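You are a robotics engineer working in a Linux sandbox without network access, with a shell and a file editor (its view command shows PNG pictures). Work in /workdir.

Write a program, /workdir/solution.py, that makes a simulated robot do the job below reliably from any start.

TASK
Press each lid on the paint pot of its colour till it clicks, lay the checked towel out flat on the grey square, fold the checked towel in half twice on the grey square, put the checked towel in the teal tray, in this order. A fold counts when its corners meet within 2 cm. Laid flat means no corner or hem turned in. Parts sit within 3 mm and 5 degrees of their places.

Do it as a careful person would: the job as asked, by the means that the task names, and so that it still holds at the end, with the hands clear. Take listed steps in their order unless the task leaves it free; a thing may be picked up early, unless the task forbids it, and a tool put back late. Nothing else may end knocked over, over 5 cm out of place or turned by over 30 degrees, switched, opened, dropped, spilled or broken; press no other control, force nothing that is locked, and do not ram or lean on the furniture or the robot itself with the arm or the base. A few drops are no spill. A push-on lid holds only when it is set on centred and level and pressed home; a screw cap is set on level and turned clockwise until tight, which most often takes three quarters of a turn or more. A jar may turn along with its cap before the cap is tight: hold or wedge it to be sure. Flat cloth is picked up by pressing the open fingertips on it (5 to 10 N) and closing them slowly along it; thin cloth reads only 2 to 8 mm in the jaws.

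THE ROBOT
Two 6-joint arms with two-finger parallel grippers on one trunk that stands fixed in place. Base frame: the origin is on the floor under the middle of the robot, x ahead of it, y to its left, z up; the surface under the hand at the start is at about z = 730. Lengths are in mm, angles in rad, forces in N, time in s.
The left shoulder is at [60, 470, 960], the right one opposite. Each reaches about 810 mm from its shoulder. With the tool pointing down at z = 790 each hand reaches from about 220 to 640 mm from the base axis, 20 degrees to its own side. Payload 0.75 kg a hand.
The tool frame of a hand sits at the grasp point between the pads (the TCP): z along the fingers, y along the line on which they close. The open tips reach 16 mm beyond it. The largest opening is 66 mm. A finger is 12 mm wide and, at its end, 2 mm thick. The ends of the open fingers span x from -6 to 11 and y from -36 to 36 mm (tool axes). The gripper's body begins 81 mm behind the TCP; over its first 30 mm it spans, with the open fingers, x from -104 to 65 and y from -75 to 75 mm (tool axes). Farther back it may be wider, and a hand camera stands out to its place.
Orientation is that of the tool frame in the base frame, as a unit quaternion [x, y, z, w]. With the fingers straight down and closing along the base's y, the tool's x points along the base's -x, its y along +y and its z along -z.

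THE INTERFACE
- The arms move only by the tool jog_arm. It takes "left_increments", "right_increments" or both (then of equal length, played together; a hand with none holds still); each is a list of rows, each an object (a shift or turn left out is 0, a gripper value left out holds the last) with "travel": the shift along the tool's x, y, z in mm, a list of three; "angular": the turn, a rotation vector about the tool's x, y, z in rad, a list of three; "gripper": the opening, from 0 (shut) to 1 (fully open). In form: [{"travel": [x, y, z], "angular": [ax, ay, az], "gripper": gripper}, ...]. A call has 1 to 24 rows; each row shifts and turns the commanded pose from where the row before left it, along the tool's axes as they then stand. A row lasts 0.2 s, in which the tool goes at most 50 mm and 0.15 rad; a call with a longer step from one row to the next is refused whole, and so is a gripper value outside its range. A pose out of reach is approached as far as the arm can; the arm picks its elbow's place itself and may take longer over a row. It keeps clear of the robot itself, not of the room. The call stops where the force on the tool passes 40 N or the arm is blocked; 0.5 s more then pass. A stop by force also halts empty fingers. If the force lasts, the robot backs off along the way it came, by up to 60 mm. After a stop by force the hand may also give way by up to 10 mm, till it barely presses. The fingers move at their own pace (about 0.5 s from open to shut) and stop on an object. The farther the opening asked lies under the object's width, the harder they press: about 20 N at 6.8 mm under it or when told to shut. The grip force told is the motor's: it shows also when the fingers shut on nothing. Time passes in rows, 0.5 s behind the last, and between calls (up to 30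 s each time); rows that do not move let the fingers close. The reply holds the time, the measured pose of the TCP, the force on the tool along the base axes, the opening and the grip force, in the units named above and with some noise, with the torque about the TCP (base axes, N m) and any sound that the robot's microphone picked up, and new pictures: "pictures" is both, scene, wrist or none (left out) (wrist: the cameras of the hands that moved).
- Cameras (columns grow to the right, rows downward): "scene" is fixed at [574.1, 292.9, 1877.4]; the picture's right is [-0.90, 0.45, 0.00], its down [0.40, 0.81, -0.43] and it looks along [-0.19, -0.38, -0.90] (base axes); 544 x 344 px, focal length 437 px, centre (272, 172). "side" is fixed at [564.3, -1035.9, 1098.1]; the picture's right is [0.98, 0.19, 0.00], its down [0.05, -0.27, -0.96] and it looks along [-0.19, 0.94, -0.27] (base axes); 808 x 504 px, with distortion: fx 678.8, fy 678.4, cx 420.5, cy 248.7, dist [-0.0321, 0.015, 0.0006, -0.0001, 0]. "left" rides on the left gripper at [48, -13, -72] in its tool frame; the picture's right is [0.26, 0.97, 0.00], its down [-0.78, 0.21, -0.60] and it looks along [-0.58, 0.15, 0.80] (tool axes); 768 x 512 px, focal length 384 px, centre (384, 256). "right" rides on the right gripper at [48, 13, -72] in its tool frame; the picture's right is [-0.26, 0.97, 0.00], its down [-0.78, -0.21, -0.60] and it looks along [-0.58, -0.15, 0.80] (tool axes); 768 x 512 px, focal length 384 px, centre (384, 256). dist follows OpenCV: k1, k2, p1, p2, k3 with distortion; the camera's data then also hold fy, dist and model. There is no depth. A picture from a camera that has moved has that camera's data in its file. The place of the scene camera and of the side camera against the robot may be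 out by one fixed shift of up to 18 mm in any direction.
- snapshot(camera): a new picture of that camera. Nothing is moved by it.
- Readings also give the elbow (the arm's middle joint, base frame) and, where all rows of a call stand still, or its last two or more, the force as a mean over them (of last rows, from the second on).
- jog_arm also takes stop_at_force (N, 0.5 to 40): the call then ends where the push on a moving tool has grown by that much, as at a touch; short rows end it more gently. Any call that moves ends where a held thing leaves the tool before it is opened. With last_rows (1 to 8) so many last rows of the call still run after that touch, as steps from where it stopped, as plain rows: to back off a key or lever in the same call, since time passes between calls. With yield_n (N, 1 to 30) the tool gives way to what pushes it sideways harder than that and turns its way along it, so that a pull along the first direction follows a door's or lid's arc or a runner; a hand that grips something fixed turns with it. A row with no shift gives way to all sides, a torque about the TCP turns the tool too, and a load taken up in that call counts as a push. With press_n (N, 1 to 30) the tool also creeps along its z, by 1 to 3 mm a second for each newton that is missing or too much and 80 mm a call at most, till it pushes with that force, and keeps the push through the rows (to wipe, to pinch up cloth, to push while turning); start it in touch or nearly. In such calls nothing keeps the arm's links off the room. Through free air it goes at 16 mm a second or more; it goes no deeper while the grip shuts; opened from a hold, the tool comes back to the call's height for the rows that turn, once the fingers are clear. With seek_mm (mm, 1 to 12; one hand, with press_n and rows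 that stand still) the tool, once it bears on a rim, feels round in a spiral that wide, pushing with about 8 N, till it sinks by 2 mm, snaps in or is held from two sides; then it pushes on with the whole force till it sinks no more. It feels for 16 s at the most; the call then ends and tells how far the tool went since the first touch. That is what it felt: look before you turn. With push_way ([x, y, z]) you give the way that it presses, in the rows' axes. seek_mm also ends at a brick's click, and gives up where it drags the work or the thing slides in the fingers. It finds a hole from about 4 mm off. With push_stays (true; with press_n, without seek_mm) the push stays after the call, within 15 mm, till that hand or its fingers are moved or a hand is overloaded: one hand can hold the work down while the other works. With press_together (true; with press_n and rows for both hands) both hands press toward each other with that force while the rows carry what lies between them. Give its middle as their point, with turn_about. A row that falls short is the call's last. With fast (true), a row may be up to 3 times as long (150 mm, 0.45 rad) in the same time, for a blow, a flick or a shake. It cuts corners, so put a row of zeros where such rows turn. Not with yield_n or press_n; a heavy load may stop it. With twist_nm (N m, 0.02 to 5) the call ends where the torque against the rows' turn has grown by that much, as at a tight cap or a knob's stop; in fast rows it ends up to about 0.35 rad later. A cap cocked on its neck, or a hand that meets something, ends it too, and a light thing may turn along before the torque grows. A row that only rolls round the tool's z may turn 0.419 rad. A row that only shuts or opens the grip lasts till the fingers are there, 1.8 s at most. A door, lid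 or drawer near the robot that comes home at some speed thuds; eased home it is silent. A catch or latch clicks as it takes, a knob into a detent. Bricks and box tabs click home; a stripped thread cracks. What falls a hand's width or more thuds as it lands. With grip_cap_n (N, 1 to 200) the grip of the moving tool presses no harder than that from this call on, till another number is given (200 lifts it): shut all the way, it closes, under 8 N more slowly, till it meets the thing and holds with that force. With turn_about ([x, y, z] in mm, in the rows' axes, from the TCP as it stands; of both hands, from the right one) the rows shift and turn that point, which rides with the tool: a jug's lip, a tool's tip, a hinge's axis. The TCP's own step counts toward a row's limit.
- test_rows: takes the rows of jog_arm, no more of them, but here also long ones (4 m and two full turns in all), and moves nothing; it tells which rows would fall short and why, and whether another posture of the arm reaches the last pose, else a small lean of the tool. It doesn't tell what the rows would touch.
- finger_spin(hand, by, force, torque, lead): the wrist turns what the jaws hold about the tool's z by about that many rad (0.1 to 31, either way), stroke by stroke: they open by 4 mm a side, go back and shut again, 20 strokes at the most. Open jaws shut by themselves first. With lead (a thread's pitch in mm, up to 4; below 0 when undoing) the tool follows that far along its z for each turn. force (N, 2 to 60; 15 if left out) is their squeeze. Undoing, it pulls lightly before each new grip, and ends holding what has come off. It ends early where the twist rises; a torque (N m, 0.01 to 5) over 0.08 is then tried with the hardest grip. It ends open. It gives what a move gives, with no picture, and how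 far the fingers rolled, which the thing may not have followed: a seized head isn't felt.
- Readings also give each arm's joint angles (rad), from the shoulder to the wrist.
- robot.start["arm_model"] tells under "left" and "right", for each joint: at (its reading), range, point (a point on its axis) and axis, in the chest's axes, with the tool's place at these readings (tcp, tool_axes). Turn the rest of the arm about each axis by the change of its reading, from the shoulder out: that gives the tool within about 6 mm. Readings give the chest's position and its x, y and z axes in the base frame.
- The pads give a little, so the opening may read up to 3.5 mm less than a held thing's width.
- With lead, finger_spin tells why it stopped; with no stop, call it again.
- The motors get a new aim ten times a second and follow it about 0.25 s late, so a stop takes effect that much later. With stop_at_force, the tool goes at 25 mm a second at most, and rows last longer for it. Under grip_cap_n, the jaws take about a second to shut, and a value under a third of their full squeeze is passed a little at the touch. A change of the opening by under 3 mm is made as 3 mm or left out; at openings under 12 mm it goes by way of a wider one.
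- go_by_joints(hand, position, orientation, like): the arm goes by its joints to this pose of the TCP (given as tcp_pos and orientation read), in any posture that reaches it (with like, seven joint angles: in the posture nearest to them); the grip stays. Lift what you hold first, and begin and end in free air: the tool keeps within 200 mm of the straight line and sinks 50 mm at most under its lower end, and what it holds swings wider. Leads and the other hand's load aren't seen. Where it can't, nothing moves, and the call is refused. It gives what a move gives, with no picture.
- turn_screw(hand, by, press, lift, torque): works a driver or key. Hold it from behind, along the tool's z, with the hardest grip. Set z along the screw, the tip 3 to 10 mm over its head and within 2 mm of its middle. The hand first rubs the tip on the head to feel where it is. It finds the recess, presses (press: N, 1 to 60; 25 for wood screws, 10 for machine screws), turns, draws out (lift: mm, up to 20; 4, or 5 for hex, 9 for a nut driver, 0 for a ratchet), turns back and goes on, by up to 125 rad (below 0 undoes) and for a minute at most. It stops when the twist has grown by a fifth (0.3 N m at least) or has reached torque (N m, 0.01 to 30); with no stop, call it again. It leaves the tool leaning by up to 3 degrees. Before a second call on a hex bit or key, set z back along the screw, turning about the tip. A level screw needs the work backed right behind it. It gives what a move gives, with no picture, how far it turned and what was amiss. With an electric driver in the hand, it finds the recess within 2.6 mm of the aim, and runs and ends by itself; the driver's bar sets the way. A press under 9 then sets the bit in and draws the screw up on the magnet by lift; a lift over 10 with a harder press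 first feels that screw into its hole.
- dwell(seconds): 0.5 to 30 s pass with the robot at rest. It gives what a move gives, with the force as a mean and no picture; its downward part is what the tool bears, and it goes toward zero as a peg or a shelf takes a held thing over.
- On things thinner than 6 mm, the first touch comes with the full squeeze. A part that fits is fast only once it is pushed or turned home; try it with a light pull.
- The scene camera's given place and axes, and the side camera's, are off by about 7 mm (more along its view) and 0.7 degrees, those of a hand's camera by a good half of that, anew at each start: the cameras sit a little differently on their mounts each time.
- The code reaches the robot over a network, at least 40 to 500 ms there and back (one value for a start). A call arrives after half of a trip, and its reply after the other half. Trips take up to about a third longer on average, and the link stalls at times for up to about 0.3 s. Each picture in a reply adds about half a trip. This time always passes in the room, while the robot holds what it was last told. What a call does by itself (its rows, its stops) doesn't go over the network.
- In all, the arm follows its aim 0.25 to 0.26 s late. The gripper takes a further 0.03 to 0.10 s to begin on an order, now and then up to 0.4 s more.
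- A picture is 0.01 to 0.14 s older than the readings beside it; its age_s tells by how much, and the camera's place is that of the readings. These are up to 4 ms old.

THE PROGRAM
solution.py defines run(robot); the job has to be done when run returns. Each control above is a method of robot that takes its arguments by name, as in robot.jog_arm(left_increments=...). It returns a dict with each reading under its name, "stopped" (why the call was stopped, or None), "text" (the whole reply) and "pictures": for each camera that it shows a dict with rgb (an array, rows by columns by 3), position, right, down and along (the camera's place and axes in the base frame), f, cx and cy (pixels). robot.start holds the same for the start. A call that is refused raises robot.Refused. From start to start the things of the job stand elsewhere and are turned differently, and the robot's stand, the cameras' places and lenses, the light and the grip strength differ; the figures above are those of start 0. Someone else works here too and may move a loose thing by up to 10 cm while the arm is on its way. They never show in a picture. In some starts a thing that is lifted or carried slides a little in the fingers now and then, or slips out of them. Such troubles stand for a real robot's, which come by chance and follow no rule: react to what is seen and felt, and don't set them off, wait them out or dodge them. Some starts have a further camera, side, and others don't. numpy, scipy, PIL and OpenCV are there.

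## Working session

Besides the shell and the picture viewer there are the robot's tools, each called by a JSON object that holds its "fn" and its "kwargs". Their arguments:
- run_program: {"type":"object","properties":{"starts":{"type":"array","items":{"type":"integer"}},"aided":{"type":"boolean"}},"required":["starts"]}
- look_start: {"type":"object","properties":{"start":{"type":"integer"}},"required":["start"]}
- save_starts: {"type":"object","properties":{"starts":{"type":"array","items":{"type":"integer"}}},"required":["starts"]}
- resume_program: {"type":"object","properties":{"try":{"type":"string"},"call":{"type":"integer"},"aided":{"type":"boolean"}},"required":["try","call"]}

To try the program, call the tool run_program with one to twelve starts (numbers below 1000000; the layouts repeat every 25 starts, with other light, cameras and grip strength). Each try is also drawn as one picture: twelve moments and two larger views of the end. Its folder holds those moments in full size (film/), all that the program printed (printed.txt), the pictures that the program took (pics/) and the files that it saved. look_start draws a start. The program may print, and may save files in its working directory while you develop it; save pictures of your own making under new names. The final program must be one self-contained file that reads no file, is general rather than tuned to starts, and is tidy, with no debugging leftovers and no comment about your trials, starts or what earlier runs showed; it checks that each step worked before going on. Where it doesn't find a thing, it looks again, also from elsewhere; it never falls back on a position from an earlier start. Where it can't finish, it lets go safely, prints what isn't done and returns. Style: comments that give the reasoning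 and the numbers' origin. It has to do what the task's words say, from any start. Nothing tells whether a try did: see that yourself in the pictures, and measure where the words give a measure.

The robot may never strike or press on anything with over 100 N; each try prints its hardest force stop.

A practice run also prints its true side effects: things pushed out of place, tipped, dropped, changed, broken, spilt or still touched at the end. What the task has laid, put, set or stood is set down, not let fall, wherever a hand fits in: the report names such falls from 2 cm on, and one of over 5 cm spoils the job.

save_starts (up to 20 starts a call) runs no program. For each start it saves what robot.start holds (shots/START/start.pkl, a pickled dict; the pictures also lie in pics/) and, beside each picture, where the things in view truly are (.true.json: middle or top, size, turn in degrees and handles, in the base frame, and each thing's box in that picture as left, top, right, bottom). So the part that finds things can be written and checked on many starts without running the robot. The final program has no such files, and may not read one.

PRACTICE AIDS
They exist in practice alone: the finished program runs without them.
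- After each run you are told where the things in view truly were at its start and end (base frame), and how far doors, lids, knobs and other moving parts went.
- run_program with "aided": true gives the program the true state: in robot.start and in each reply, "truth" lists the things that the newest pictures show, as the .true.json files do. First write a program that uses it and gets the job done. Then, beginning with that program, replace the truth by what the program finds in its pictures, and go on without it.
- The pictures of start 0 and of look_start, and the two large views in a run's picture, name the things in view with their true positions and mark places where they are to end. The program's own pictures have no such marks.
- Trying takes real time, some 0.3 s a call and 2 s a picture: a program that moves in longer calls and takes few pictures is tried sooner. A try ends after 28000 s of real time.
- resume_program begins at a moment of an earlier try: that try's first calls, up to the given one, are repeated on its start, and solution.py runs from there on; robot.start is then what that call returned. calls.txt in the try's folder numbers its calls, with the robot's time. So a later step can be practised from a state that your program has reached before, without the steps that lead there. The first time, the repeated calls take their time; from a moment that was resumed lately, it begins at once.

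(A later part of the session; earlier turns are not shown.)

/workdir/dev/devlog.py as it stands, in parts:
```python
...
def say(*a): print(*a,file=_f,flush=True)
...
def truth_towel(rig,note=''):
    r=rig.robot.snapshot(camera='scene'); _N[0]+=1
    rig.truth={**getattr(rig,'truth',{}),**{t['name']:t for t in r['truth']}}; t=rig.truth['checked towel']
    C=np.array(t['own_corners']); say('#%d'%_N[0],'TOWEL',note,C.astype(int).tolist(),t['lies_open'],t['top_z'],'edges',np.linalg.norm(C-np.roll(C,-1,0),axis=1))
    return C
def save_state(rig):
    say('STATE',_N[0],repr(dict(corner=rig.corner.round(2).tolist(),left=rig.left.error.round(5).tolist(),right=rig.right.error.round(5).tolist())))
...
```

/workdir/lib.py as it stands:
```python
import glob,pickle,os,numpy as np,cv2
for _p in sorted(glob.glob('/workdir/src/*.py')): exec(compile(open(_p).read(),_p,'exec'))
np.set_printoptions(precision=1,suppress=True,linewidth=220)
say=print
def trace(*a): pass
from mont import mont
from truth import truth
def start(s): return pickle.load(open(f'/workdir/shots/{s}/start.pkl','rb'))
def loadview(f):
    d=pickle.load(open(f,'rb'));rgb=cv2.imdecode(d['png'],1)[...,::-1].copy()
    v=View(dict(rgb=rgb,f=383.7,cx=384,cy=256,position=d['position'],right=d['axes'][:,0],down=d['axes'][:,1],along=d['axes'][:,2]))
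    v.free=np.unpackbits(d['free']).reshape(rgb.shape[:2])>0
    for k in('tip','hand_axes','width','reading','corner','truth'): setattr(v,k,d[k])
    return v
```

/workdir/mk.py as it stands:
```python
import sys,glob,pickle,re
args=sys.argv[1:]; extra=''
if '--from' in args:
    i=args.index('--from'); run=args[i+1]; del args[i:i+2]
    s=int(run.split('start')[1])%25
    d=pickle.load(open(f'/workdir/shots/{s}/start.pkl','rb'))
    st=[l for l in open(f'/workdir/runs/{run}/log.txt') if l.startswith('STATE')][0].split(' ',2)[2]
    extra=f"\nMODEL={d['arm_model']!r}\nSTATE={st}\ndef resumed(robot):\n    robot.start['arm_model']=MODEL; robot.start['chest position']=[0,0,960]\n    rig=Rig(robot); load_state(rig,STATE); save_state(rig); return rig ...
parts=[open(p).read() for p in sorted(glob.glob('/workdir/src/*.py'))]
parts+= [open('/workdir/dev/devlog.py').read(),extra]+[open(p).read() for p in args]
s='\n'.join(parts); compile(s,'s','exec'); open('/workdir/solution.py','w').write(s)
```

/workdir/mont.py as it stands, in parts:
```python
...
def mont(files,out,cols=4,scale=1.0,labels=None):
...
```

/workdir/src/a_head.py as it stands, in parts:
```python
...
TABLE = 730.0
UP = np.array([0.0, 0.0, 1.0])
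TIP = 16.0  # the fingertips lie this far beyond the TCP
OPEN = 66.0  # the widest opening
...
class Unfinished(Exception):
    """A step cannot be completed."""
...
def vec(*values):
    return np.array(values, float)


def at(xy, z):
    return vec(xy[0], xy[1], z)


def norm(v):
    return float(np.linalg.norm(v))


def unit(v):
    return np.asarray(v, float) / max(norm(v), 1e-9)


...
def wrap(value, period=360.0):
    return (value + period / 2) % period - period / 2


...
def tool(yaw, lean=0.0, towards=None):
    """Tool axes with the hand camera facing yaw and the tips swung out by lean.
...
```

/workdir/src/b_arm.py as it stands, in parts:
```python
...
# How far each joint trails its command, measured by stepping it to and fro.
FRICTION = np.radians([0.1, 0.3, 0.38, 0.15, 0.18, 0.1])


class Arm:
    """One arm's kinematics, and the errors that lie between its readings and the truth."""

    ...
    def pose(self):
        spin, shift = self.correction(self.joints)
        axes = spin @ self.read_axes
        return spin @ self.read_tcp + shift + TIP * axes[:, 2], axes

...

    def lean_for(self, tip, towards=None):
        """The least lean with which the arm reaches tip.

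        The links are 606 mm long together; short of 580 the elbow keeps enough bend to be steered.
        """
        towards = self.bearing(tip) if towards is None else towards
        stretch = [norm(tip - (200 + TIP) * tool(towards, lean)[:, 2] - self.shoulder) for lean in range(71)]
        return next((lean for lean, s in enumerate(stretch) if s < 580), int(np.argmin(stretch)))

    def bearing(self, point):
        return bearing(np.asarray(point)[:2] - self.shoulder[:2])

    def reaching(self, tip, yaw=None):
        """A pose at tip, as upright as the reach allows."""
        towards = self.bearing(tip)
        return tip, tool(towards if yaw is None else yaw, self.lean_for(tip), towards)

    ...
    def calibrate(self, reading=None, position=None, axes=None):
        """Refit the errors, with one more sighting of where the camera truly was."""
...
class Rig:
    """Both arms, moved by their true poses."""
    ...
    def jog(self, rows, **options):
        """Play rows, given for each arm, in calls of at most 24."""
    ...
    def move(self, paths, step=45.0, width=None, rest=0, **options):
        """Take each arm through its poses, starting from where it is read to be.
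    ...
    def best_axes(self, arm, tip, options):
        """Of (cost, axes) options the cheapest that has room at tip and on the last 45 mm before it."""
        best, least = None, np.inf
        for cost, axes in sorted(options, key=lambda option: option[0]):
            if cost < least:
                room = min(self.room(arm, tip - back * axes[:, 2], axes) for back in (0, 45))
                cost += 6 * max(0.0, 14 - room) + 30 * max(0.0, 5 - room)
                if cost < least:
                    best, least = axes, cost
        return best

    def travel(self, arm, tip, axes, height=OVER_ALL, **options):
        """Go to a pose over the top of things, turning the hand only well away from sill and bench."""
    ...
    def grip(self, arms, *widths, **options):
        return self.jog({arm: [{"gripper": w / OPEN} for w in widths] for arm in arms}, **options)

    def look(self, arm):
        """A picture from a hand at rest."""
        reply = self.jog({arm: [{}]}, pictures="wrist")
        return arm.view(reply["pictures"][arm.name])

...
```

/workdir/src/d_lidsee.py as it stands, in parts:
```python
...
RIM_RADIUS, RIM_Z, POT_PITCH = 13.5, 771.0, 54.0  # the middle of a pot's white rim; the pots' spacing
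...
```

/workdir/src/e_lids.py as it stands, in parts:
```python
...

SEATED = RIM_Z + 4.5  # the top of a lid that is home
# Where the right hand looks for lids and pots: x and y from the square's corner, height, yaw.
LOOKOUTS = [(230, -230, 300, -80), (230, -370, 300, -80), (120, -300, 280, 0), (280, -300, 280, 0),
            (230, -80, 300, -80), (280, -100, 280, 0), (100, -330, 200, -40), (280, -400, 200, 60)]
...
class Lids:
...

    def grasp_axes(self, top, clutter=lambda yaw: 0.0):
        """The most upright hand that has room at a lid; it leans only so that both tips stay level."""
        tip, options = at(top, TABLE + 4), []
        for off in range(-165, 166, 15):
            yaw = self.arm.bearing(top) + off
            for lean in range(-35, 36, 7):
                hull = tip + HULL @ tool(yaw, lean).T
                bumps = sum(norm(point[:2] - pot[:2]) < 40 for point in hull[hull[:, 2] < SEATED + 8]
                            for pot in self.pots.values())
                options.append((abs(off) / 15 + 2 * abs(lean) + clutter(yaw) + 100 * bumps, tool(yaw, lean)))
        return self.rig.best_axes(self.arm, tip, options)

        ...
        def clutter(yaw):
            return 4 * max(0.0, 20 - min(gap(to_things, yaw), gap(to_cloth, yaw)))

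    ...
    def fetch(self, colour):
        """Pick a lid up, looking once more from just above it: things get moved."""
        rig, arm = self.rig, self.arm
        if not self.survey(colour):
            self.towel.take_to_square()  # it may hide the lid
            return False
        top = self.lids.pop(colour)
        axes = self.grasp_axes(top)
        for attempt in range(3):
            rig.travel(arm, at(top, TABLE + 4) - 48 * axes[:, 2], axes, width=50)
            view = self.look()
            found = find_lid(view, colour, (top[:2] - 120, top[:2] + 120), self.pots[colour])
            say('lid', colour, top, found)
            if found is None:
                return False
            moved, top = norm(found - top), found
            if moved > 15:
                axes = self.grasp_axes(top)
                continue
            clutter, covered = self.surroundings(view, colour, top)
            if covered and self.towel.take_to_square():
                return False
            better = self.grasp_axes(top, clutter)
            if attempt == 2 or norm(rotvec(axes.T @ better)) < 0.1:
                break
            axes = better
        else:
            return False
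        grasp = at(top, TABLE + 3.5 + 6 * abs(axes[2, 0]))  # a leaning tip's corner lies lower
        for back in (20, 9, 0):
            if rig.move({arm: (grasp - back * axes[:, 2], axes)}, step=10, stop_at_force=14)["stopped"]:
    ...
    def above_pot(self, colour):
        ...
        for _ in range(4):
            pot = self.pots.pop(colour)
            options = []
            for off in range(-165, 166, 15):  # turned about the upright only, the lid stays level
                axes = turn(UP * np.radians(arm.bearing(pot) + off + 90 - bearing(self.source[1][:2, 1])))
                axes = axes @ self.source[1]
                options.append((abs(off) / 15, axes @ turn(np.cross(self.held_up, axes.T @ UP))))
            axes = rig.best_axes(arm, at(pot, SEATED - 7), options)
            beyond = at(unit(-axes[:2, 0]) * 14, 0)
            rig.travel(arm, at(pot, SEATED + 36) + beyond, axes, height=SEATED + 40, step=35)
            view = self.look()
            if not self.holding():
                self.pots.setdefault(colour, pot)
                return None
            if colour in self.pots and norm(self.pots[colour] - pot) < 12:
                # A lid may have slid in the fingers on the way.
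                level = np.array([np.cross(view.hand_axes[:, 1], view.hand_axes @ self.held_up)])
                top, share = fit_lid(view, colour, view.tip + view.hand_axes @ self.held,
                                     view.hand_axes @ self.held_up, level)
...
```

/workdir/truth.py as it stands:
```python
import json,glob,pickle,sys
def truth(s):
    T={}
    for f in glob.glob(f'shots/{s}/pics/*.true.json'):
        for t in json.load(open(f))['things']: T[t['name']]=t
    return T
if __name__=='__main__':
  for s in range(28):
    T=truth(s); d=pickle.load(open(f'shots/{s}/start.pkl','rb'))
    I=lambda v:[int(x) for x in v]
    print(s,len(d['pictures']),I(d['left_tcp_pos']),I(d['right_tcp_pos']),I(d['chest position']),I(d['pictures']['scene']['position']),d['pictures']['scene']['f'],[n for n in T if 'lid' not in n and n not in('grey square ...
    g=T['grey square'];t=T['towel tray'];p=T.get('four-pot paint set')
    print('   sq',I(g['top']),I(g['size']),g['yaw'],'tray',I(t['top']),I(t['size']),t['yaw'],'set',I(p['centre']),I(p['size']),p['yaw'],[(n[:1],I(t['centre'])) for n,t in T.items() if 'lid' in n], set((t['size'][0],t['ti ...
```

```bash
cd /workdir; cat mont.py; cat > tmp/t40.py <<'E'
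from lib import *
ims=[]
for n in (59,65,34,82,90,116):
    v=loadview(f'runs/014_start24/v{n:03d}_right.pkl'); ims.append(v.rgb)
mont(ims,'tmp/m.png',2,1.0)
E
python3 -c "exec(open('tmp/t40.py').read())"; grep -v '^#' runs/014_start8/log.txt | cut -c1-200 | grep -v '^cal'; grep -c snap runs/014_start*/log.txt
```

```text
import sys,cv2,numpy as np
def mont(files,out,cols=4,scale=1.0,labels=None):
    ims=[cv2.imread(f) if isinstance(f,str) else f for f in files]
    ims=[cv2.resize(i,None,fx=scale,fy=scale,interpolation=cv2.INTER_AREA) for i in ims]
    h=max(i.shape[0] for i in ims);w=max(i.shape[1] for i in ims)
    rows=(len(ims)+cols-1)//cols
    M=np.zeros((rows*h,cols*w,3),np.uint8)
    for k,i in enumerate(ims):
        r,c=divmod(k,cols);M[r*h:r*h+i.shape[0],c*w:c*w+i.shape[1]]=i
        lab=labels[k] if labels else (files[k][-22:] if isinstance(files[k],str) else str(k))
        cv2.putText(M,lab,(c*w+3,r*h+14),0,0.45,(0,255,255),1)
    cv2.imwrite(out,M)
if __name__=='__main__':
    mont(sys.argv[4:],sys.argv[1],int(sys.argv[2]),float(sys.argv[3]))
STATE 20 {'corner': [280.33, -40.96], 'left': [-0.00791, -0.00078, -0.00239, 0.03581, 0.01491, -0.0227, -0.00381, -0.00823, 0.00073, 2.73039, -2.40174, -0.86397, 3.56649, -3.38872, 0.3525], 'right': [
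survey {'yellow': array([ 508. , -311.9,  741. ]), 'purple': array([ 363.6, -427.6,  741. ]), 'orange': array([ 515. , -377.4,  741. ]), 'blue': array([ 346.2, -495.9,  741. ])} {'blue': array([ 469.6
lid blue [ 346.2 -495.9  741. ] [ 343.7 -500.3  741. ]
lid blue [ 343.7 -500.3  741. ] [ 343.6 -501.2  741. ]
pot [ 469.6 -450.3  771. ] [ 466.3 -453.3  771. ] held [ 0.3 -0.  -7.7] [-2.3 -0.  -7.6] 0.6527777777777778
touch [ 1.7 -0.  -1. ]
on pot [3.2 1.1 4.5] 1.0 1
survey {'yellow': array([ 508. , -311.9,  741. ]), 'purple': array([ 363.6, -427.6,  741. ]), 'orange': array([ 515. , -377.4,  741. ])} {'yellow': array([ 525.3, -451.1,  771. ]), 'purple': array([ 5
lid yellow [ 508.  -311.9  741. ] [ 506.2 -315.1  741. ]
lid yellow [ 506.2 -315.1  741. ] [ 506.7 -315.7  741. ]
lid yellow [ 506.7 -315.7  741. ] [ 506.3 -315.1  741. ]
pot [ 525.3 -451.1  771. ] [ 523.8 -450.5  771. ] held [ 1.3  0.  -8.9] [ 0.7  0.  -8.9] 0.4861111111111111
touch [ 1.  -0.3  0.2]
on pot [3.7 1.1 4.5] 0.8333333333333334 1
survey {'purple': array([ 363.6, -427.6,  741. ]), 'orange': array([ 515. , -377.4,  741. ])} {'purple': array([ 582.8, -448.5,  771. ]), 'orange': array([ 639. , -447.4,  771. ]), 'blue': array([ 466
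lid purple [ 363.6 -427.6  741. ] [ 360.8 -432.8  741. ]
pot [ 588.8 -453.6  771. ] [ 581.8 -447.2  771. ] held [ 0.6  0.  -7.4] [-0.1  0.  -7.4] 0.625
touch [0.9 0.4 2.6]
on pot [4.5 2.2 4.5] 0.7083333333333334 1
survey {'orange': array([ 515. , -377.4,  741. ])} {'orange': array([ 642.6, -443.4,  771. ]), 'blue': array([ 466.3, -453.3,  771. ]), 'yellow': array([ 523.8, -450.5,  771. ]), 'purple': array([ 581
lid orange [ 515.  -377.4  741. ] [ 512.5 -380.3  741. ]
pot [ 642.6 -443.4  771. ] [ 642.  -442.6  771. ] held [-0.1 -0.  -8.4] [ 2.4 -0.  -8.4] 0.5416666666666666
touch [ 2.1 -0.   9.4]
pot [ 642.  -442.6  771. ] [ 642.3 -442.3  771. ] held [ 2.4 -0.  -8.4] [ 2.7 -0.  -8.4] 0.5694444444444444
touch [-1.7 -0.3  3.6]
pot [ 642.3 -442.3  771. ] [ 641.5 -442.2  771. ] held [ 2.7 -0.  -8.4] [ 2.4 -0.  -8.4] 0.5
touch [ 0.4 -0.4  7.9]
survey {'orange': array([ 514.9, -376.2,  741. ])} {'blue': array([ 466.3, -453.3,  771. ]), 'yellow': array([ 523.8, -450.5,  771. ]), 'purple': array([ 581.8, -447.2,  771. ]), 'orange': array([ 641
lid orange [ 514.9 -376.2  741. ] [ 513.4 -378.5  741. ]
pot [ 641.5 -442.2  771. ] [ 640.4 -442.6  771. ] held [-0.1  0.  -8.6] [ 1.8  0.  -8.6] 0.6111111111111112
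touch [ 2.1 -0.9  8.5]
pot [ 640.4 -442.6  771. ] [ 641.5 -441.9  771. ] held [ 1.8  0.  -8.6] [ 1.1  0.  -8.6] 0.3611111111111111
touch [-0.3  0.1  8.8]
pot [ 641.5 -441.9  771. ] [ 641.  -441.6  771. ] held [ 1.1  0.  -8.6] [ 1.8  0.  -8.6] 0.5833333333333334
touch [-0.9 -0.1  2. ]
on pot [1.2 0.1 4.5] 0.8611111111111112 1
runs/014_start18/log.txt:4
runs/014_start21/log.txt:4
runs/014_start22/log.txt:4
runs/014_start24/log.txt:1
runs/014_start4/log.txt:4
runs/014_start8/log.txt:4
```

View /workdir/tmp/m.png

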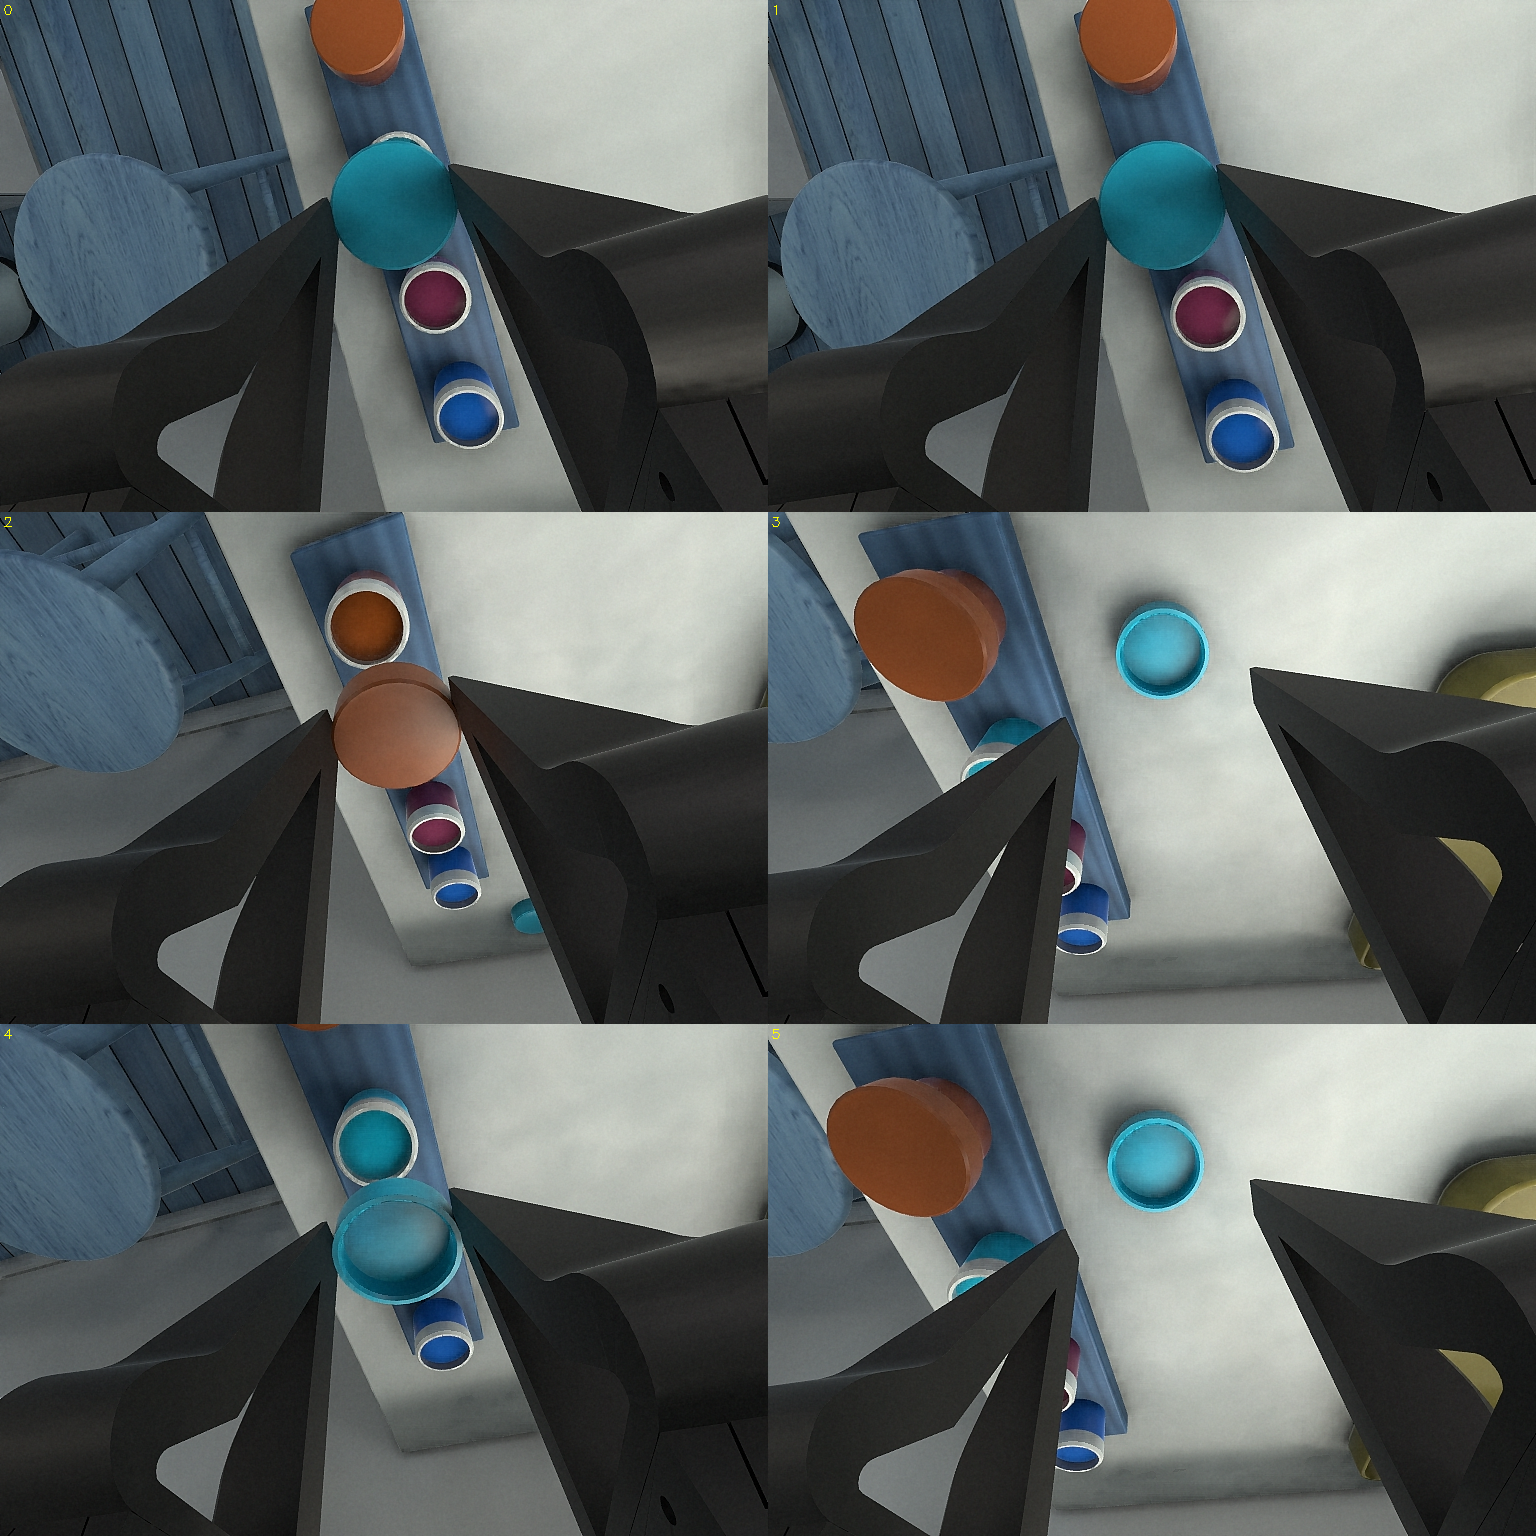

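```bash
cd /workdir; sed -n '/lid orange/,$p' runs/014_start8/log.txt | cut -c1-170 | head -70; ls runs/014_start24 | grep -v pkl; for s in 18 21 22 4; do grep -h '^touch' runs/014_start$s/log.txt | tr '\n' ' '; echo; done
```

```text
lid orange [ 515.  -377.4  741. ] [ 512.5 -380.3  741. ]
#90 run/fetch r t=172/313 [ 513.5 -382.2  754. ] roll -0.1 lean 0 F [1 1 2] w 50.0 0.0 
#91 run/fetch r t=173/315 [ 512.5 -382.2  743.4] roll -0.1 lean 0 F [ 2 -1  2] w 50.0 0.0 
#92 run/fetch r t=174/317 [ 511.8 -380.6  732.9] roll -0.1 lean 0 F [-4 -2  2] w 50.0 0.0 
#93 run/fetch/grip r t=176/320 [ 512.3 -379.8  732.6] roll 0.0 lean 0 F [-4 -1  1] w 33.2 30.1 
#94 set_on/above_pot/travel r t=180/328 [ 649.8 -452.5  807.6] roll -0.3 lean 1 F [-7 -1  0] w 32.8 29.7 
#95 above_pot/look/look r t=180/331 [ 650.2 -452.7  806.4] roll -0.4 lean 1 F [-10   0   0] w 33.2 29.4 
pot [ 642.6 -443.4  771. ] [ 642.  -442.6  771. ] held [-0.1 -0.  -8.4] [ 2.4 -0.  -8.4] 0.5416666666666666
#96 run/set_on r t=182/335 [ 641.7 -446.8  793.2] roll -0.4 lean 0 F [ 9  0 -1] w 33.2 29.8 
#97 run/set_on r t=184/337 [ 643.1 -444.7  785.2] roll 0.3 lean 0 F [1 0 2] w 33.2 30.0 
#98 run/set_on r t=185/338 [ 644.3 -444.6  777.2] roll 0.0 lean 0 F [-9 -1  1] w 33.2 30.0 
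#99 run/set_on r t=186/339 [ 645.1 -444.6  776.9] roll 0.2 lean 0 F [5 1 8] w 33.2 29.5 
#100 run/set_on r t=187/341 [ 645.4 -444.6  776.5] roll 0.2 lean 0 F [-1  0  5] w 33.2 29.7 STOP  the force on the tool changed by as much as
touch [ 2.1 -0.   9.4]
#101 set_on/above_pot/travel r t=189/344 [ 646.2 -453.6  807.8] roll -0.3 lean 0 F [-8  0  0] w 33.2 30.0 
#102 above_pot/look/look r t=190/346 [ 647.5 -453.7  807.4] roll -0.2 lean 0 F [-9  0  0] w 33.2 29.1 
pot [ 642.  -442.6  771. ] [ 642.3 -442.3  771. ] held [ 2.4 -0.  -8.4] [ 2.7 -0.  -8.4] 0.5694444444444444
#103 run/set_on r t=192/349 [ 642.9 -447.   792. ] roll -0.4 lean 0 F [10  0 -1] w 33.2 29.5 
#104 run/set_on r t=193/352 [ 646.4 -444.1  792.7] roll 0.7 lean 1 F [1 0 2] w 33.2 30.1 
#105 run/set_on r t=195/356 [ 642.9 -444.   770.9] roll -0.6 lean 1 F [-9 -1  2] w 33.2 29.1 
#106 run/set_on r t=196/359 [ 642.8 -444.   772.3] roll -0.1 lean 0 F [ 8  0 -3] w 33.2 30.1 
#107 run/set_on r t=197/364 [ 642.  -444.8  770.7] roll -0.1 lean 0 F [-6 -1  2] w 33.2 30.0 STOP  the force on the tool changed by as much as
touch [-1.7 -0.3  3.6]
#108 set_on/above_pot/travel r t=199/371 [ 648.7 -453.7  808.9] roll -0.5 lean 1 F [-9  0  0] w 33.2 29.2 
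#109 above_pot/look/look r t=200/374 [ 649.  -453.8  808.2] roll -0.5 lean 1 F [-10   0   0] w 32.8 29.7 
pot [ 642.3 -442.3  771. ] [ 641.5 -442.2  771. ] held [ 2.7 -0.  -8.4] [ 2.4 -0.  -8.4] 0.5
#110 run/set_on r t=202/379 [ 643.3 -445.3  791.2] roll -0.3 lean 0 F [10  0 -2] w 33.2 29.2 
#111 run/set_on r t=204/382 [ 642.6 -444.4  784.2] roll 0.2 lean 0 F [ 9  1 -1] w 32.8 29.4 
#112 run/set_on r t=205/384 [ 643.1 -444.9  777.5] roll -0.1 lean 0 F [-8  0  0] w 32.8 29.6 
#113 run/set_on r t=206/387 [ 642.8 -444.7  775.9] roll -0.2 lean 0 F [-9 -1  3] w 32.8 30.0 
#114 run/set_on r t=207/390 [ 643.3 -444.6  775. ] roll -0.0 lean 0 F [-2  0  1] w 33.2 29.7 STOP  the force on the tool changed by as much as
touch [ 0.4 -0.4  7.9]
#115 run/put_back/travel r t=211/399 [ 510.9 -380.9  779. ] roll -0.4 lean 1 F [2 0 1] w 33.2 29.1 
#116 run/put_back r t=214/406 [ 513.4 -379.2  736. ] roll 0.1 lean 0 F [3 1 2] w 33.2 29.2 STOP  the force on the tool changed by as much as
#117 run/put_back/grip r t=215/407 [ 513.  -379.3  736. ] roll 0.1 lean 0 F [ 2  0 -1] w 50.0 0.1 
#118 fetch/survey/travel r t=219/415 [ 509.9 -271.8 1024.5] roll -0.6 lean 1 F [-6 -3 -4] w 50.0 0.0 
#119 survey/look/look r t=220/418 [ 510.1 -271.7 1024.9] roll -0.6 lean 1 F [-6 -3 -2] w 50.0 0.1 
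survey {'orange': array([ 514.9, -376.2,  741. ])} {'blue': array([ 466.3, -453.3,  771. ]), 'yellow': array([ 523.8, -450.5,  771. ]), 'purple': array([ 581.8, -447.2,  
#120 run/fetch/travel r t=225/425 [ 513.9 -374.   783.5] roll 0.1 lean 0 F [1 0 1] w 50.0 0.1 
#121 fetch/look/look r t=226/428 [ 513.9 -374.3  782.4] roll 0.1 lean 0 F [1 0 2] w 50.0 0.1 
lid orange [ 514.9 -376.2  741. ] [ 513.4 -378.5  741. ]
#122 run/fetch r t=229/432 [ 513.8 -377.3  755. ] roll -0.0 lean 0 F [1 0 1] w 50.0 0.0 
#123 run/fetch r t=230/434 [ 513.4 -378.5  741.9] roll -0.1 lean 0 F [2 0 1] w 50.0 0.1 
#124 run/fetch r t=231/435 [ 512.9 -379.2  732.8] roll -0.1 lean 0 F [ 0 -1  1] w 50.0 0.0 
#125 run/fetch/grip r t=232/437 [ 513.4 -379.3  732.4] roll -0.1 lean 0 F [-1  1  6] w 33.2 30.2 
#126 set_on/above_pot/travel r t=236/445 [ 647.5 -429.4  810.5] roll 0.4 lean 0 F [-8 -1  0] w 33.2 29.8 
#127 above_pot/look/look r t=237/448 [ 648.5 -429.5  810.2] roll 0.4 lean 0 F [-10  -1   0] w 33.2 30.1 
pot [ 641.5 -442.2  771. ] [ 640.4 -442.6  771. ] held [-0.1  0.  -8.6] [ 1.8  0.  -8.6] 0.6111111111111112
#128 run/set_on r t=239/453 [ 640.6 -440.4  790.8] roll 0.1 lean 0 F [10  1 -1] w 33.2 30.2 
#129 run/set_on r t=240/456 [ 640.  -441.4  782.2] roll -0.4 lean 0 F [ 4  0 -2] w 33.2 30.2 
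#130 run/set_on r t=241/457 [ 641.4 -440.6  781.7] roll -0.2 lean 0 F [-9 -1  1] w 33.2 30.2 
#131 run/set_on r t=242/460 [ 643.6 -442.1  777. ] roll -0.3 lean 0 F [-9 -1  3] w 33.2 30.5 
#132 run/set_on r t=243/463 [ 643.4 -441.9  775.5] roll -0.4 lean 0 F [-3  0  0] w 33.2 29.7 STOP  the force on the tool changed by as much as
touch [ 2.1 -0.9  8.5]
#133 set_on/above_pot/travel r t=249/470 [ 644.4 -451.7  808. ] roll -0.5 lean 0 F [-8  0  0] w 33.2 29.5 
#134 above_pot/look/look r t=250/472 [ 645.5 -451.7  808.6] roll -0.3 lean 0 F [-10   0   0] w 33.2 30.2 
pot [ 640.4 -442.6  771. ] [ 641.5 -441.9  771. ] held [ 1.8  0.  -8.6] [ 1.1  0.  -8.6] 0.3611111111111111
#135 run/set_on r t=252/475 [ 643.6 -445.5  793.7] roll -0.2 lean 0 F [10  1 -1] w 33.2 30.4 
#136 run/set_on r t=253/477 [ 645.  -444.   789.4] roll 0.4 lean 0 F [-2  0  0] w 33.2 30.1 
#137 run/set_on r t=254/478 [ 640.  -444.2  769.9] roll -1.1 lean 1 F [-3  0  1] w 33.2 30.7 
#138 run/set_on r t=255/480 [ 640.5 -443.9  773.5] roll -0.4 lean 0 F [10  0 -1] w 33.2 29.8 
#139 run/set_on r t=257/482 [ 641.8 -442.7  775.7] roll 0.1 lean 0 F [-1 -1 -1] w 33.2 29.9 STOP  the force on the tool changed by as much as
touch [-0.3  0.1  8.8]
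#140 set_on/above_pot/travel r t=262/488 [ 644.6 -428.9  808.8] roll 0.3 lean 0 F [-8  0 -1] w 33.2 30.0 
#141 above_pot/look/look r t=263/490 [ 645.3 -429.   808.7] roll 0.3 lean 0 F [-9 -1  0] w 33.2 30.2 
pot [ 641.5 -441.9  771. ] [ 641.  -441.6  771. ] held [ 1.1  0.  -8.6] [ 1.8  0.  -8.6] 0.5833333333333334
#142 run/set_on r t=265/493 [ 642.3 -439.5  792.4] roll -0.2 lean 0 F [10  1 -1] w 33.2 29.8 
#143 run/set_on r t=266/494 [ 643.8 -441.7  788.3] roll -0.7 lean 1 F [2 0 0] w 33.2 29.8 
#144 run/set_on r t=267/496 [ 642.5 -440.4  774.2] roll -0.1 lean 0 F [-6  0  2] w 33.2 29.8 
#145 run/set_on r t=268/497 [ 640.7 -440.2  772.4] roll 0.2 lean 0 F [ 9  1 -1] w 33.2 29.7 
calls.txt
film
film.png
log.txt
pics
printed.txt
solution.py
touch [-1.  -0.8 -1.4] touch [ 1.3 -0.4 -2. ] touch [ 1.2 -1.1 -0.7] touch [ 1.2  0.4 -0.4] 
touch [-0.2 -0.2 -1.5] touch [ 1.   0.  -0.9] touch [ 0.8  0.8 -1.1] touch [0.8 1.  4.2] touch [-0.6  0.4  0.2] 
touch [-1.1 -0.3 -0.8] touch [-0.1  0.  -1.3] touch [-1.3  0.1  0.3] touch [ 0.5  0.6 -1.2] 
touch [ 0.6 -0.5 -1.4] touch [ 0.8  0.9 -1.4] touch [ 1.  -0.2 -0.8] touch [ 2.  -0.3 -0.8] 
```

```bash
cd /workdir; cat dev/lib1.py dev/e4.py | cut -c1-220; ls runs | tr '\n' ' '; cat shots/3/*scene*.true.json 2>/dev/null | head -c 2500; ls shots/3 shots/3/pics
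```

```text
import numpy as np, cv2, time, pickle
from scipy.spatial.transform import Rotation as Rot
np.set_printoptions(precision=1,suppress=True,linewidth=200)
DOWN=np.diag([-1.,1,-1]); HANDS=('left','right'); A=np.array
SH={'left':A([60,470,960.]),'right':A([60,-470,960.])}
_f=open('log.txt','w')
def say(*a): print(*a,file=_f,flush=True)
def rv(v): return Rot.from_rotvec(v).as_matrix()
def lg(R): return Rot.from_matrix(R).as_rotvec()
def unit(v): v=A(v,float); return v/np.linalg.norm(v)
def ori(yaw=0,tilt=0,toward=None):
    y,t,a=np.radians([yaw,tilt,yaw if toward is None else toward])
    return rv(A([np.sin(a),-np.cos(a),0])*t)@rv([0,0,y])@DOWN
def azim(v): return np.degrees(np.arctan2(v[1],v[0]))
def reach_ori(h,p,yaw=None,lim=580,tmin=0):
    d=A(p,float)-SH[h]; az=azim(d)
    for t in range(tmin,91,1):
        R=ori(az if yaw is None else yaw,t,az)
        if np.linalg.norm(d-200*R[:,2])<lim: break
    return R
LOG=[]
TIP=A([0,0,16.])
class Bot:
    """positions are fingertip positions"""
    def __init__(s,robot):
        s.r=robot; s.last=dict(robot.start); s.R={h:s.pose(h)[1] for h in HANDS}; s.g={h:None for h in HANDS}
    def pose(s,h):
        R=Rot.from_quat(s.last[h+'_orientation']).as_matrix()
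        return A(s.last[h+'_tcp_pos'],float),R
    def tip(s,h): p,R=s.pose(h); return p+R@TIP
    def jog(s,note='',**k):
        t=time.time()
        r=s.r.jog_arm(**k); s.last.update(r); s.keep(note,r)
        for h in HANDS:
            if h+'_increments' in k:
                p,R=s.pose(h)
                say(s.n,note,h,'t=%.1f real=%.1f'%(r['time_s'],time.time()-t),'tip',s.tip(h),'rot',np.degrees(lg(R@s.R[h].T)),'F',r[h+'_ft_force'],'w',r[h+'_gripper_width'],r[h+'_grip_force'],(r['stopped'] or '')[:70],[l
        return r
    n=0
    def keep(s,note,r):
        s.n+=1
        LOG.append((note,{k:(v if k!='pictures' else {c:{a:b for a,b in p.items() if a!='rgb'} for c,p in v.items()}) for k,v in r.items()}))
    def snap(s,c):
        r=s.r.snapshot(camera=c); s.keep('snap',r); return r
    def move(s,note='',step=30,hold=0,grip=None,**k):
        """left=[(tip,R),...], right=[...]"""
        W={h:k.pop(h) for h in HANDS if h in k}
        W={h:(w if isinstance(w,list) else [w]) for h,w in W.items()}
        cur={h:(s.pose(h)[0],s.R[h]) for h in W}; rows={h:[] for h in W}
        for i in range(max(len(w) for w in W.values())):
            seg={}
            for h,w in W.items():
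                t,R=w[min(i,len(w)-1)]; R=cur[h][1] if R is None else R
                seg[h]=(A(t,float)-R@TIP-cur[h][0],lg(cur[h][1].T@R))
            n=int(max(1,*[np.ceil(max(np.linalg.norm(d)/step,np.linalg.norm(w)/0.14)) for d,w in seg.values()]))
            for h,(d,w) in seg.items():
                p0,R0=cur[h]
                for j in range(n):
                    rows[h].append({'travel':((R0@rv(w*j/n)).T@d/n).tolist(),'angular':(w/n).tolist()})
                cur[h]=(p0+d,R0@rv(w))
        for h in W:
            rows[h]+=[{} for _ in range(hold)]
            if grip is not None: rows[h][0]['gripper']=grip
            s.R[h]=cur[h][1]
        n=len(rows[h])
        for i in range(0,n,24):
            r=s.jog(note,**{h+'_increments':rows[h][i:i+24] for h in W},**(k if i+24>=n else {}))
        return r
def dump(name='log.pkl'):
    pickle.dump(LOG,open(name,'wb'))
def thing(r,n):
    for t in r['truth']:
        if t['name']==n: return t
def towel(b,note=''):
    r=b.snap('scene'); t=thing(r,'checked towel')
    C=A(t['own_corners']); say(b.n,'TOWEL',note,C.astype(int).tolist(),t['lies_open'],t['top_z'],'edges',np.linalg.norm(C-np.roll(C,-1,0),axis=1))
    return C
def P3(xy,z): return A([xy[0],xy[1],z],float)
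def pinch(b,h,xy,R,g=0.55,press=6,z=730):
    b.move('over',step=45,grip=g,**{h:(P3(xy,z+60),R)})
    b.move('near',**{h:(P3(xy,z+25),R)},pictures='wrist')
    b.move('down',step=5,stop_at_force=6,**{h:(P3(xy,z-25),R)})
    rows=[{},{}]+[{'gripper':float(x)} for x in np.linspace(g,0,5)[1:]]+[{},{}]
    b.jog('pinch',**{h+'_increments':rows},press_n=press,push_way=(R.T@[0,0,-1]).tolist())
    b.move('raise',grip=0,hold=1,**{h:(b.tip(h)+[0,0,35],R)},pictures='wrist')
def release(b,hands,g=0.5,up=70):
    b.jog('open',**{h+'_increments':[{'gripper':g*.3},{'gripper':g*.6},{'gripper':g},{}] for h in hands})
    b.move('up',**{h:(b.tip(h)+[0,0,up],None) for h in hands})
def W(h,p,yaw=None): return (A(p,float),reach_ori(h,A(p,float)+[0,0,12],yaw))
def try_pinch(b,h,xy,R,g,press,n,note,mid=False,**k):
    z=730
    b.move('over',step=45,grip=g,**{h:(P3(xy,z+40),R)})
    b.move('near',**{h:(P3(xy,z+20),R)})
    b.move('down',step=5,stop_at_force=6,**{h:(P3(xy,z-25),R)})
    way=(R.T@[0,0,-1]).tolist()
    b.jog('press',**{h+'_increments':[{}]*5},press_n=press,push_way=way,pictures='wrist')
    rows=[{'gripper':float(x)} for x in np.linspace(g,0,n+1)[1:]]+[{},{}]
    b.jog('PINCH '+note,**{h+'_increments':rows},press_n=press,push_way=way,pictures='wrist',**k)
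    b.move('raise',grip=0,hold=1,**{h:(b.tip(h)+[0,0,45],R)},pictures='wrist')
    b.move('lower',hold=1,**{h:(P3(xy,738),R)})
    release(b,[h],0.7,50)
def run(robot):
    b=Bot(robot)
    for g,press,n,dep,dy in ((0.55,8,18,30,0),(1,8,18,50,0),(0.55,10,1,30,0),(0.55,8,18,30,90),(0.55,3,18,30,0),(0.3,8,10,25,0)):
        C=towel(b); ia,ib,ic=0,1,2
        inward=unit(unit(C[ia]-C[ib])+unit(C[ic]-C[ib])); q=C[ib]+inward*dep
        yaw=azim(inward)+dy; yaw=(yaw+30+90)%180-90-30
        try_pinch(b,'left',q,W('left',P3(q,730),yaw)[1],g,press,n,str((g,press,n,dep,dy)))
    dump()
003_start0 004_start1 004_start3 004_start8 005_start0 005_start1 005_start23 005_start3 005_start7 005_start8 006_start3 007_start10 007_start16 007_start3 007_start4 008_start0 008_start23 008_start3 008_start7 009_start3 009_start9 010_start14 010_start3 010_start9 011_start3 011_start9 012_start9 013_start9 014_start18 014_start21 014_start22 014_start24 014_start4 014_start8 shots/3:
pics
start.pkl

shots/3/pics:
000_left.json
000_left.png
000_left.true.json
000_right.json
000_right.png
000_right.true.json
000_scene.json
000_scene.png
000_scene.true.json
000_side.json
000_side.png
000_side.true.json
```

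```bash
cd /workdir; python3 - <<'E'
import re
p='src/e_lids.py'; s=open(p).read()
s=s.replace("""            beyond = at(unit(-axes[:2, 0]) * 14, 0)
            rig.travel(arm, at(pot, SEATED + 36) + beyond, axes, height=SEATED + 40, step=35)
""","""            # The pot goes on the camera's line of sight that passes just outside the held lid.
            lens, sight = axes @ LENS, axes @ (vec(-14, 0, 40) - LENS)
            tip = pot - lens + sight * (40 + lens[2]) / sight[2]
            rig.travel(arm, tip, axes, height=SEATED + 40, step=35)
""")
s=s.replace("""LOOKOUTS =""","""LENS = vec(48, 0, -88)  # the hand camera from the fingertips, in tool axes
LOOKOUTS =""")
s=s.replace("LENS = vec(48, 0, -88)  # the hand camera from the fingertips, in tool axes\n","")
s=s.replace("SEATED = RIM_Z + 4.5  # the top of a lid that is home\n","SEATED = RIM_Z + 4.5  # the top of a lid that is home\nLENS = vec(48, 0, -88)  # the hand camera from the fingertips, in tool axes\n")
s=s.replace("""    def grasp_axes(self, top, clutter=lambda yaw: 0.0):
        \"\"\"The most upright hand that has room at a lid; it leans only so that both tips stay level.\"\"\"
        tip, options = at(top, TABLE + 4), []
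""","""    def grasp_axes(self, top, pot, clutter=lambda yaw: 0.0):
        \"\"\"The most upright hand that has room at a lid and reaches its pot; both tips stay level.\"\"\"
        tip, options = at(top, TABLE + 4), []
        needed = self.arm.lean_for(pot, stretch=EASY_STRETCH)
""")
s=s.replace("""                bumps = sum(norm(point[:2] - pot[:2]) < 40 for point in hull[hull[:, 2] < SEATED + 8]
                            for pot in self.pots.values())
                options.append((abs(off) / 15 + 2 * abs(lean) + clutter(yaw) + 100 * bumps, tool(yaw, lean)))
""","""                bumps = sum(norm(point[:2] - other[:2]) < 40 for point in hull[hull[:, 2] < SEATED + 8]
                            for other in self.pots.values())
                cost = abs(off) / 15 + 2 * abs(lean) + 4 * max(0, needed - abs(lean)) + clutter(yaw) + 100 * bumps
                options.append((cost, tool(yaw, lean)))
""")
s=s.replace("axes = self.grasp_axes(top)","axes = self.grasp_axes(top, self.pots[colour])").replace("self.grasp_axes(top, clutter)","self.grasp_axes(top, self.pots[colour], clutter)")
open(p,'w').write(s)
p='src/b_arm.py'; s=open(p).read()
s=s.replace("""    def lean_for(self, tip, towards=None):
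        \"\"\"The least lean with which the arm reaches tip.

        The links are 606 mm long together; short of 580 the elbow keeps enough bend to be steered.
        \"\"\"
        towards = self.bearing(tip) if towards is None else towards
        stretch = [norm(tip - (200 + TIP) * tool(towards, lean)[:, 2] - self.shoulder) for lean in range(71)]
        return next((lean for lean, s in enumerate(stretch) if s < 580), int(np.argmin(stretch)))
""","""    def lean_for(self, tip, stretch=STRETCH):
        \"\"\"The least lean with which the arm reaches tip.\"\"\"
        needed = [norm(tip - (200 + TIP) * tool(self.bearing(tip), lean)[:, 2] - self.shoulder) for lean in range(71)]
        return next((lean for lean, s in enumerate(needed) if s < stretch), int(np.argmin(needed)))
""")
s=s.replace("""FRICTION = np.radians([0.1, 0.3, 0.38, 0.15, 0.18, 0.1])
""","""FRICTION = np.radians([0.1, 0.3, 0.38, 0.15, 0.18, 0.1])
# From shoulder to wrist the links are 606 mm long. Short of 580 the elbow keeps
# enough bend to be steered, and short of 550 enough for fine work.
STRETCH, EASY_STRETCH = 580.0, 550.0
""")
s=s.replace("""                cost += 6 * max(0.0, 14 - room) + 30 * max(0.0, 5 - room)
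""","""                cost += 6 * max(0.0, 14 - room) + 30 * max(0.0, 5 - room)
                cost += max(0.0, norm(tip - (200 + TIP) * axes[:, 2] - arm.shoulder) - EASY_STRETCH)
""")
open(p,'w').write(s)
E
grep -n "lean_for" src/*.py
cat > dev/tw.py <<'E'
def level_axes(rig,arm,tip,yaw=None,weight=0.3):
    opts=[]
    for off in range(-165,166,15):
        y=arm.bearing(tip)+off if yaw is None else yaw+15*round((arm.bearing(tip)+off-yaw)/15)
        for lean in range(-42,43,7):
            opts.append((abs(off)/15+2*abs(lean)+(0 if yaw is None else weight*abs(wrap(y-yaw,180))),tool(y,lean)))
    return rig.best_axes(arm,tip,opts)
def pinch(rig,arm,xy,yaw=None,opening=50,force=8,n=5,z=TABLE,pics=True,weight=1.0,**k):
    axes=level_axes(rig,arm,at(xy,TABLE),yaw,weight)
    rig.travel(arm,at(xy,z+45),axes,height=max(800,z+45),width=opening)
    if pics: rig.look(arm)
    rig.move({arm:(at(xy,z+18),axes)},step=15)
    rig.move({arm:(at(xy,TABLE+3),axes)},step=8,stop_at_force=12)
    way=(arm.read_axes.T@-UP).tolist()
    rig.jog({arm:[{}]*5},press_n=force*0.6,push_way=way)
    rows=[{},{},{}]+[{'gripper':float(w)/OPEN} for w in np.linspace(opening,0,n+1)[1:]]+[{},{}]
    rig.jog({arm:rows},press_n=force,push_way=way,**k)
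    say('PINCH',arm.name,(opening,force,n,k),'yaw',bearing(-axes[:2,0]),'->',arm.width,arm.squeeze)
    rig.move({arm:(at(arm.tip,TABLE+30),axes)},step=15,width=0)
    rig.move({arm:(at(arm.tip,TABLE+30),axes)},step=15,width=0)
    if pics: rig.look(arm)
    return arm.width>0.8
def release(rig,arms,opening=36,up=70):
    rig.grip(arms,opening)
    rig.move({a:(a.tip+up*UP,a.pose()[1]) for a in arms},step=20)
def variants(rig,arm,xy,yaw,z=TABLE):
    for o,f in ((50,8),(66,8),(66,10),(40,10)):
        if pinch(rig,arm,xy,yaw,o,f,z=z): return True
    raise Unfinished('pinch')
def inward(C,i,d):
    return C[i][:2]+d*unit((unit(C[i-1]-C[i])+unit(C[(i+1)%4]-C[i]))[:2])
E
cat > dev/e12.py <<'E'
def run(robot):
    rig=Rig(robot); L,R=rig.left,rig.right
    calibrate(rig); save_state(rig); c=rig.corner
    P=lambda x,y,z: at(c+(x,y),z)
    rig.travel(R,*R.reaching(P(120,-80,1030),-80)); rig.look(R)
    C=truth_towel(rig); t=rig.truth['checked towel']; say(t)
    variants(rig,R,np.mean(C,0)[:2]*0.5+0.5*np.array(t['middle'][:2]) if 'middle' in t else np.mean(C,0)[:2],None,z=790)
    rig.move({L:L.reaching(P(60,500,1000),-90)})
    rig.move({R:R.reaching(at(R.tip,1180))},step=35)
    rig.move({R:R.reaching(P(100,200,1150))},step=30,rest=4); truth_towel(rig,'hang')
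    rig.move({R:[R.reaching(P(100,130,1020)),R.reaching(P(100,-150,800)),R.reaching(P(100,-200,760))]},step=25)
    rig.move({L:L.reaching(P(80,260,1030),-90)}); rig.look(L)
    C=truth_towel(rig,'A'); i=int(np.argmax(C[:,1])); way=unit((R.tip-C[i])[:2])
    variants(rig,L,C[i][:2]+28*way,bearing(way))
    release(rig,[R]); rig.travel(R,*R.reaching(P(100,-250,950)))
    rig.move({L:L.reaching(at(L.tip,900))},step=35)
    rig.move({L:L.reaching(P(100,60,1220))},step=35,rest=4); truth_towel(rig,'hang')
    rig.move({L:[L.reaching(P(100,60,1150)),L.reaching(P(100,420,800)),L.reaching(P(100,470,760))]},step=25)
    rig.move({R:R.reaching(P(90,-40,960),80)}); rig.look(R)
    C=truth_towel(rig,'B'); j=(i+2)%4; way=unit((L.tip-C[j])[:2])
    variants(rig,R,C[j][:2]+28*way,bearing(way))
    two=lambda x,z,d:{R:R.reaching(P(x,20,z)),L:L.reaching(P(x,20+d,z))}
    rig.move(two(100,1000,410),step=25,rest=3); truth_towel(rig,'diag')
    rig.move(two(250,980,410),step=25,rest=3)
    rig.move(two(30,750,410),step=20); C=truth_towel(rig,'ears')
    release(rig,[L]); rig.move({L:L.reaching(P(80,300,1050),0)}); rig.look(L)
    C=truth_towel(rig,'ears'); k=3-j
    k=[(j+1)%4,(j-1)%4][j%2==0]
    q=inward(C,k,28); variants(rig,L,q,bearing(q-C[k][:2]))
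    rig.move(two(100,1080,330),step=25,rest=3); truth_towel(rig,'hem')
    rig.move(two(320,1020,330),step=25,rest=3)
    rig.move(two(110,790,330),step=20); rig.move(two(50,738,330),step=15); C=truth_towel(rig,'laid')
    release(rig,[L,R]); rig.move({L:L.reaching(P(60,230,1080),0),R:R.reaching(P(60,-150,950))}); rig.look(L)
    C=truth_towel(rig,'flat')
E
sed -i 's/^def run(robot):\n    rig=Rig//' dev/e12.py; python3 -c "
import json;print([t for t in json.load(open('shots/3/pics/000_scene.true.json')) if 'towel' in str(t.get('name'))] if isinstance(json.load(open('shots/3/pics/000_scene.true.json')),list) else json.load(open('shots/3/pics/000_scene.true.json')).keys())"; cat truth.py; python3 mk.py dev/tw.py dev/e12.py
```

```text
src/b_arm.py:111:    def lean_for(self, tip, stretch=STRETCH):
src/b_arm.py:122:        return tip, tool(towards if yaw is None else yaw, self.lean_for(tip), towards)
src/c_square.py:149:            rig.move({arm: (tip, tool(yaw, arm.lean_for(tip) + lean, arm.bearing(tip)))}, width=OPEN)
src/e_lids.py:56:        needed = self.arm.lean_for(pot, stretch=EASY_STRETCH)
dict_keys(['time_s', 'things'])
import json,glob,pickle,sys
def truth(s):
    T={}
    for f in glob.glob(f'shots/{s}/pics/*.true.json'):
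        for t in json.load(open(f))['things']: T[t['name']]=t
    return T
if __name__=='__main__':
  for s in range(28):
    T=truth(s); d=pickle.load(open(f'shots/{s}/start.pkl','rb'))
    I=lambda v:[int(x) for x in v]
    print(s,len(d['pictures']),I(d['left_tcp_pos']),I(d['right_tcp_pos']),I(d['chest position']),I(d['pictures']['scene']['position']),d['pictures']['scene']['f'],[n for n in T if 'lid' not in n and n not in('grey square','teal tray','four-pot paint set','checked towel','towel tray')])
    g=T['grey square'];t=T['towel tray'];p=T.get('four-pot paint set')
    print('   sq',I(g['top']),I(g['size']),g['yaw'],'tray',I(t['top']),I(t['size']),t['yaw'],'set',I(p['centre']),I(p['size']),p['yaw'],[(n[:1],I(t['centre'])) for n,t in T.items() if 'lid' in n], set((t['size'][0],t['tilt']) for n,t in T.items() if 'lid' in n))
```

```bash
cd /workdir; python3 -c "
from truth import truth
print(truth(3)['checked towel']); print(truth(3)['towel tray']); print(truth(3)['teal tray'] if 'teal tray' in truth(3) else '')"; sed -i "s/np.array(t\['middle'\]\[:2\]) if 'middle' in t else np.mean(C,0)\[:2\]/np.array(t['centre'][:2]) if 'centre' in t else np.mean(C,0)[:2]/" dev/e12.py; python3 mk.py dev/tw.py dev/e12.py
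```

```text
{'name': 'checked towel', 'centre': [346.0, -118.0, 747.0], 'corners': [[468.0, -230.0, 731.0], [480.0, -183.0, 731.0], [270.0, 24.0, 749.0], [246.0, -67.0, 745.0]], 'top_z': 779.0, 'own_corners': [[270.0, 24.0, 749.0], [266.0, -66.0, 731.0], [480.0, -183.0, 731.0], [465.0, -134.0, 733.0]], 'lies_open': 0.24, 'box': [79, 0, 457, 148]}
{'name': 'towel tray', 'top': [622.0, -160.0, 734.0], 'size': [274.0, 209.0], 'yaw': -90.0}
{'name': 'teal tray', 'centre': [622.0, -160.0, 742.0], 'size': [280.0, 215.0, 25.0], 'yaw': -90.0, 'tilt': 0, 'foot_top_z': [730.0, 755.0], 'box': [14, 259, 330, 406]}
```

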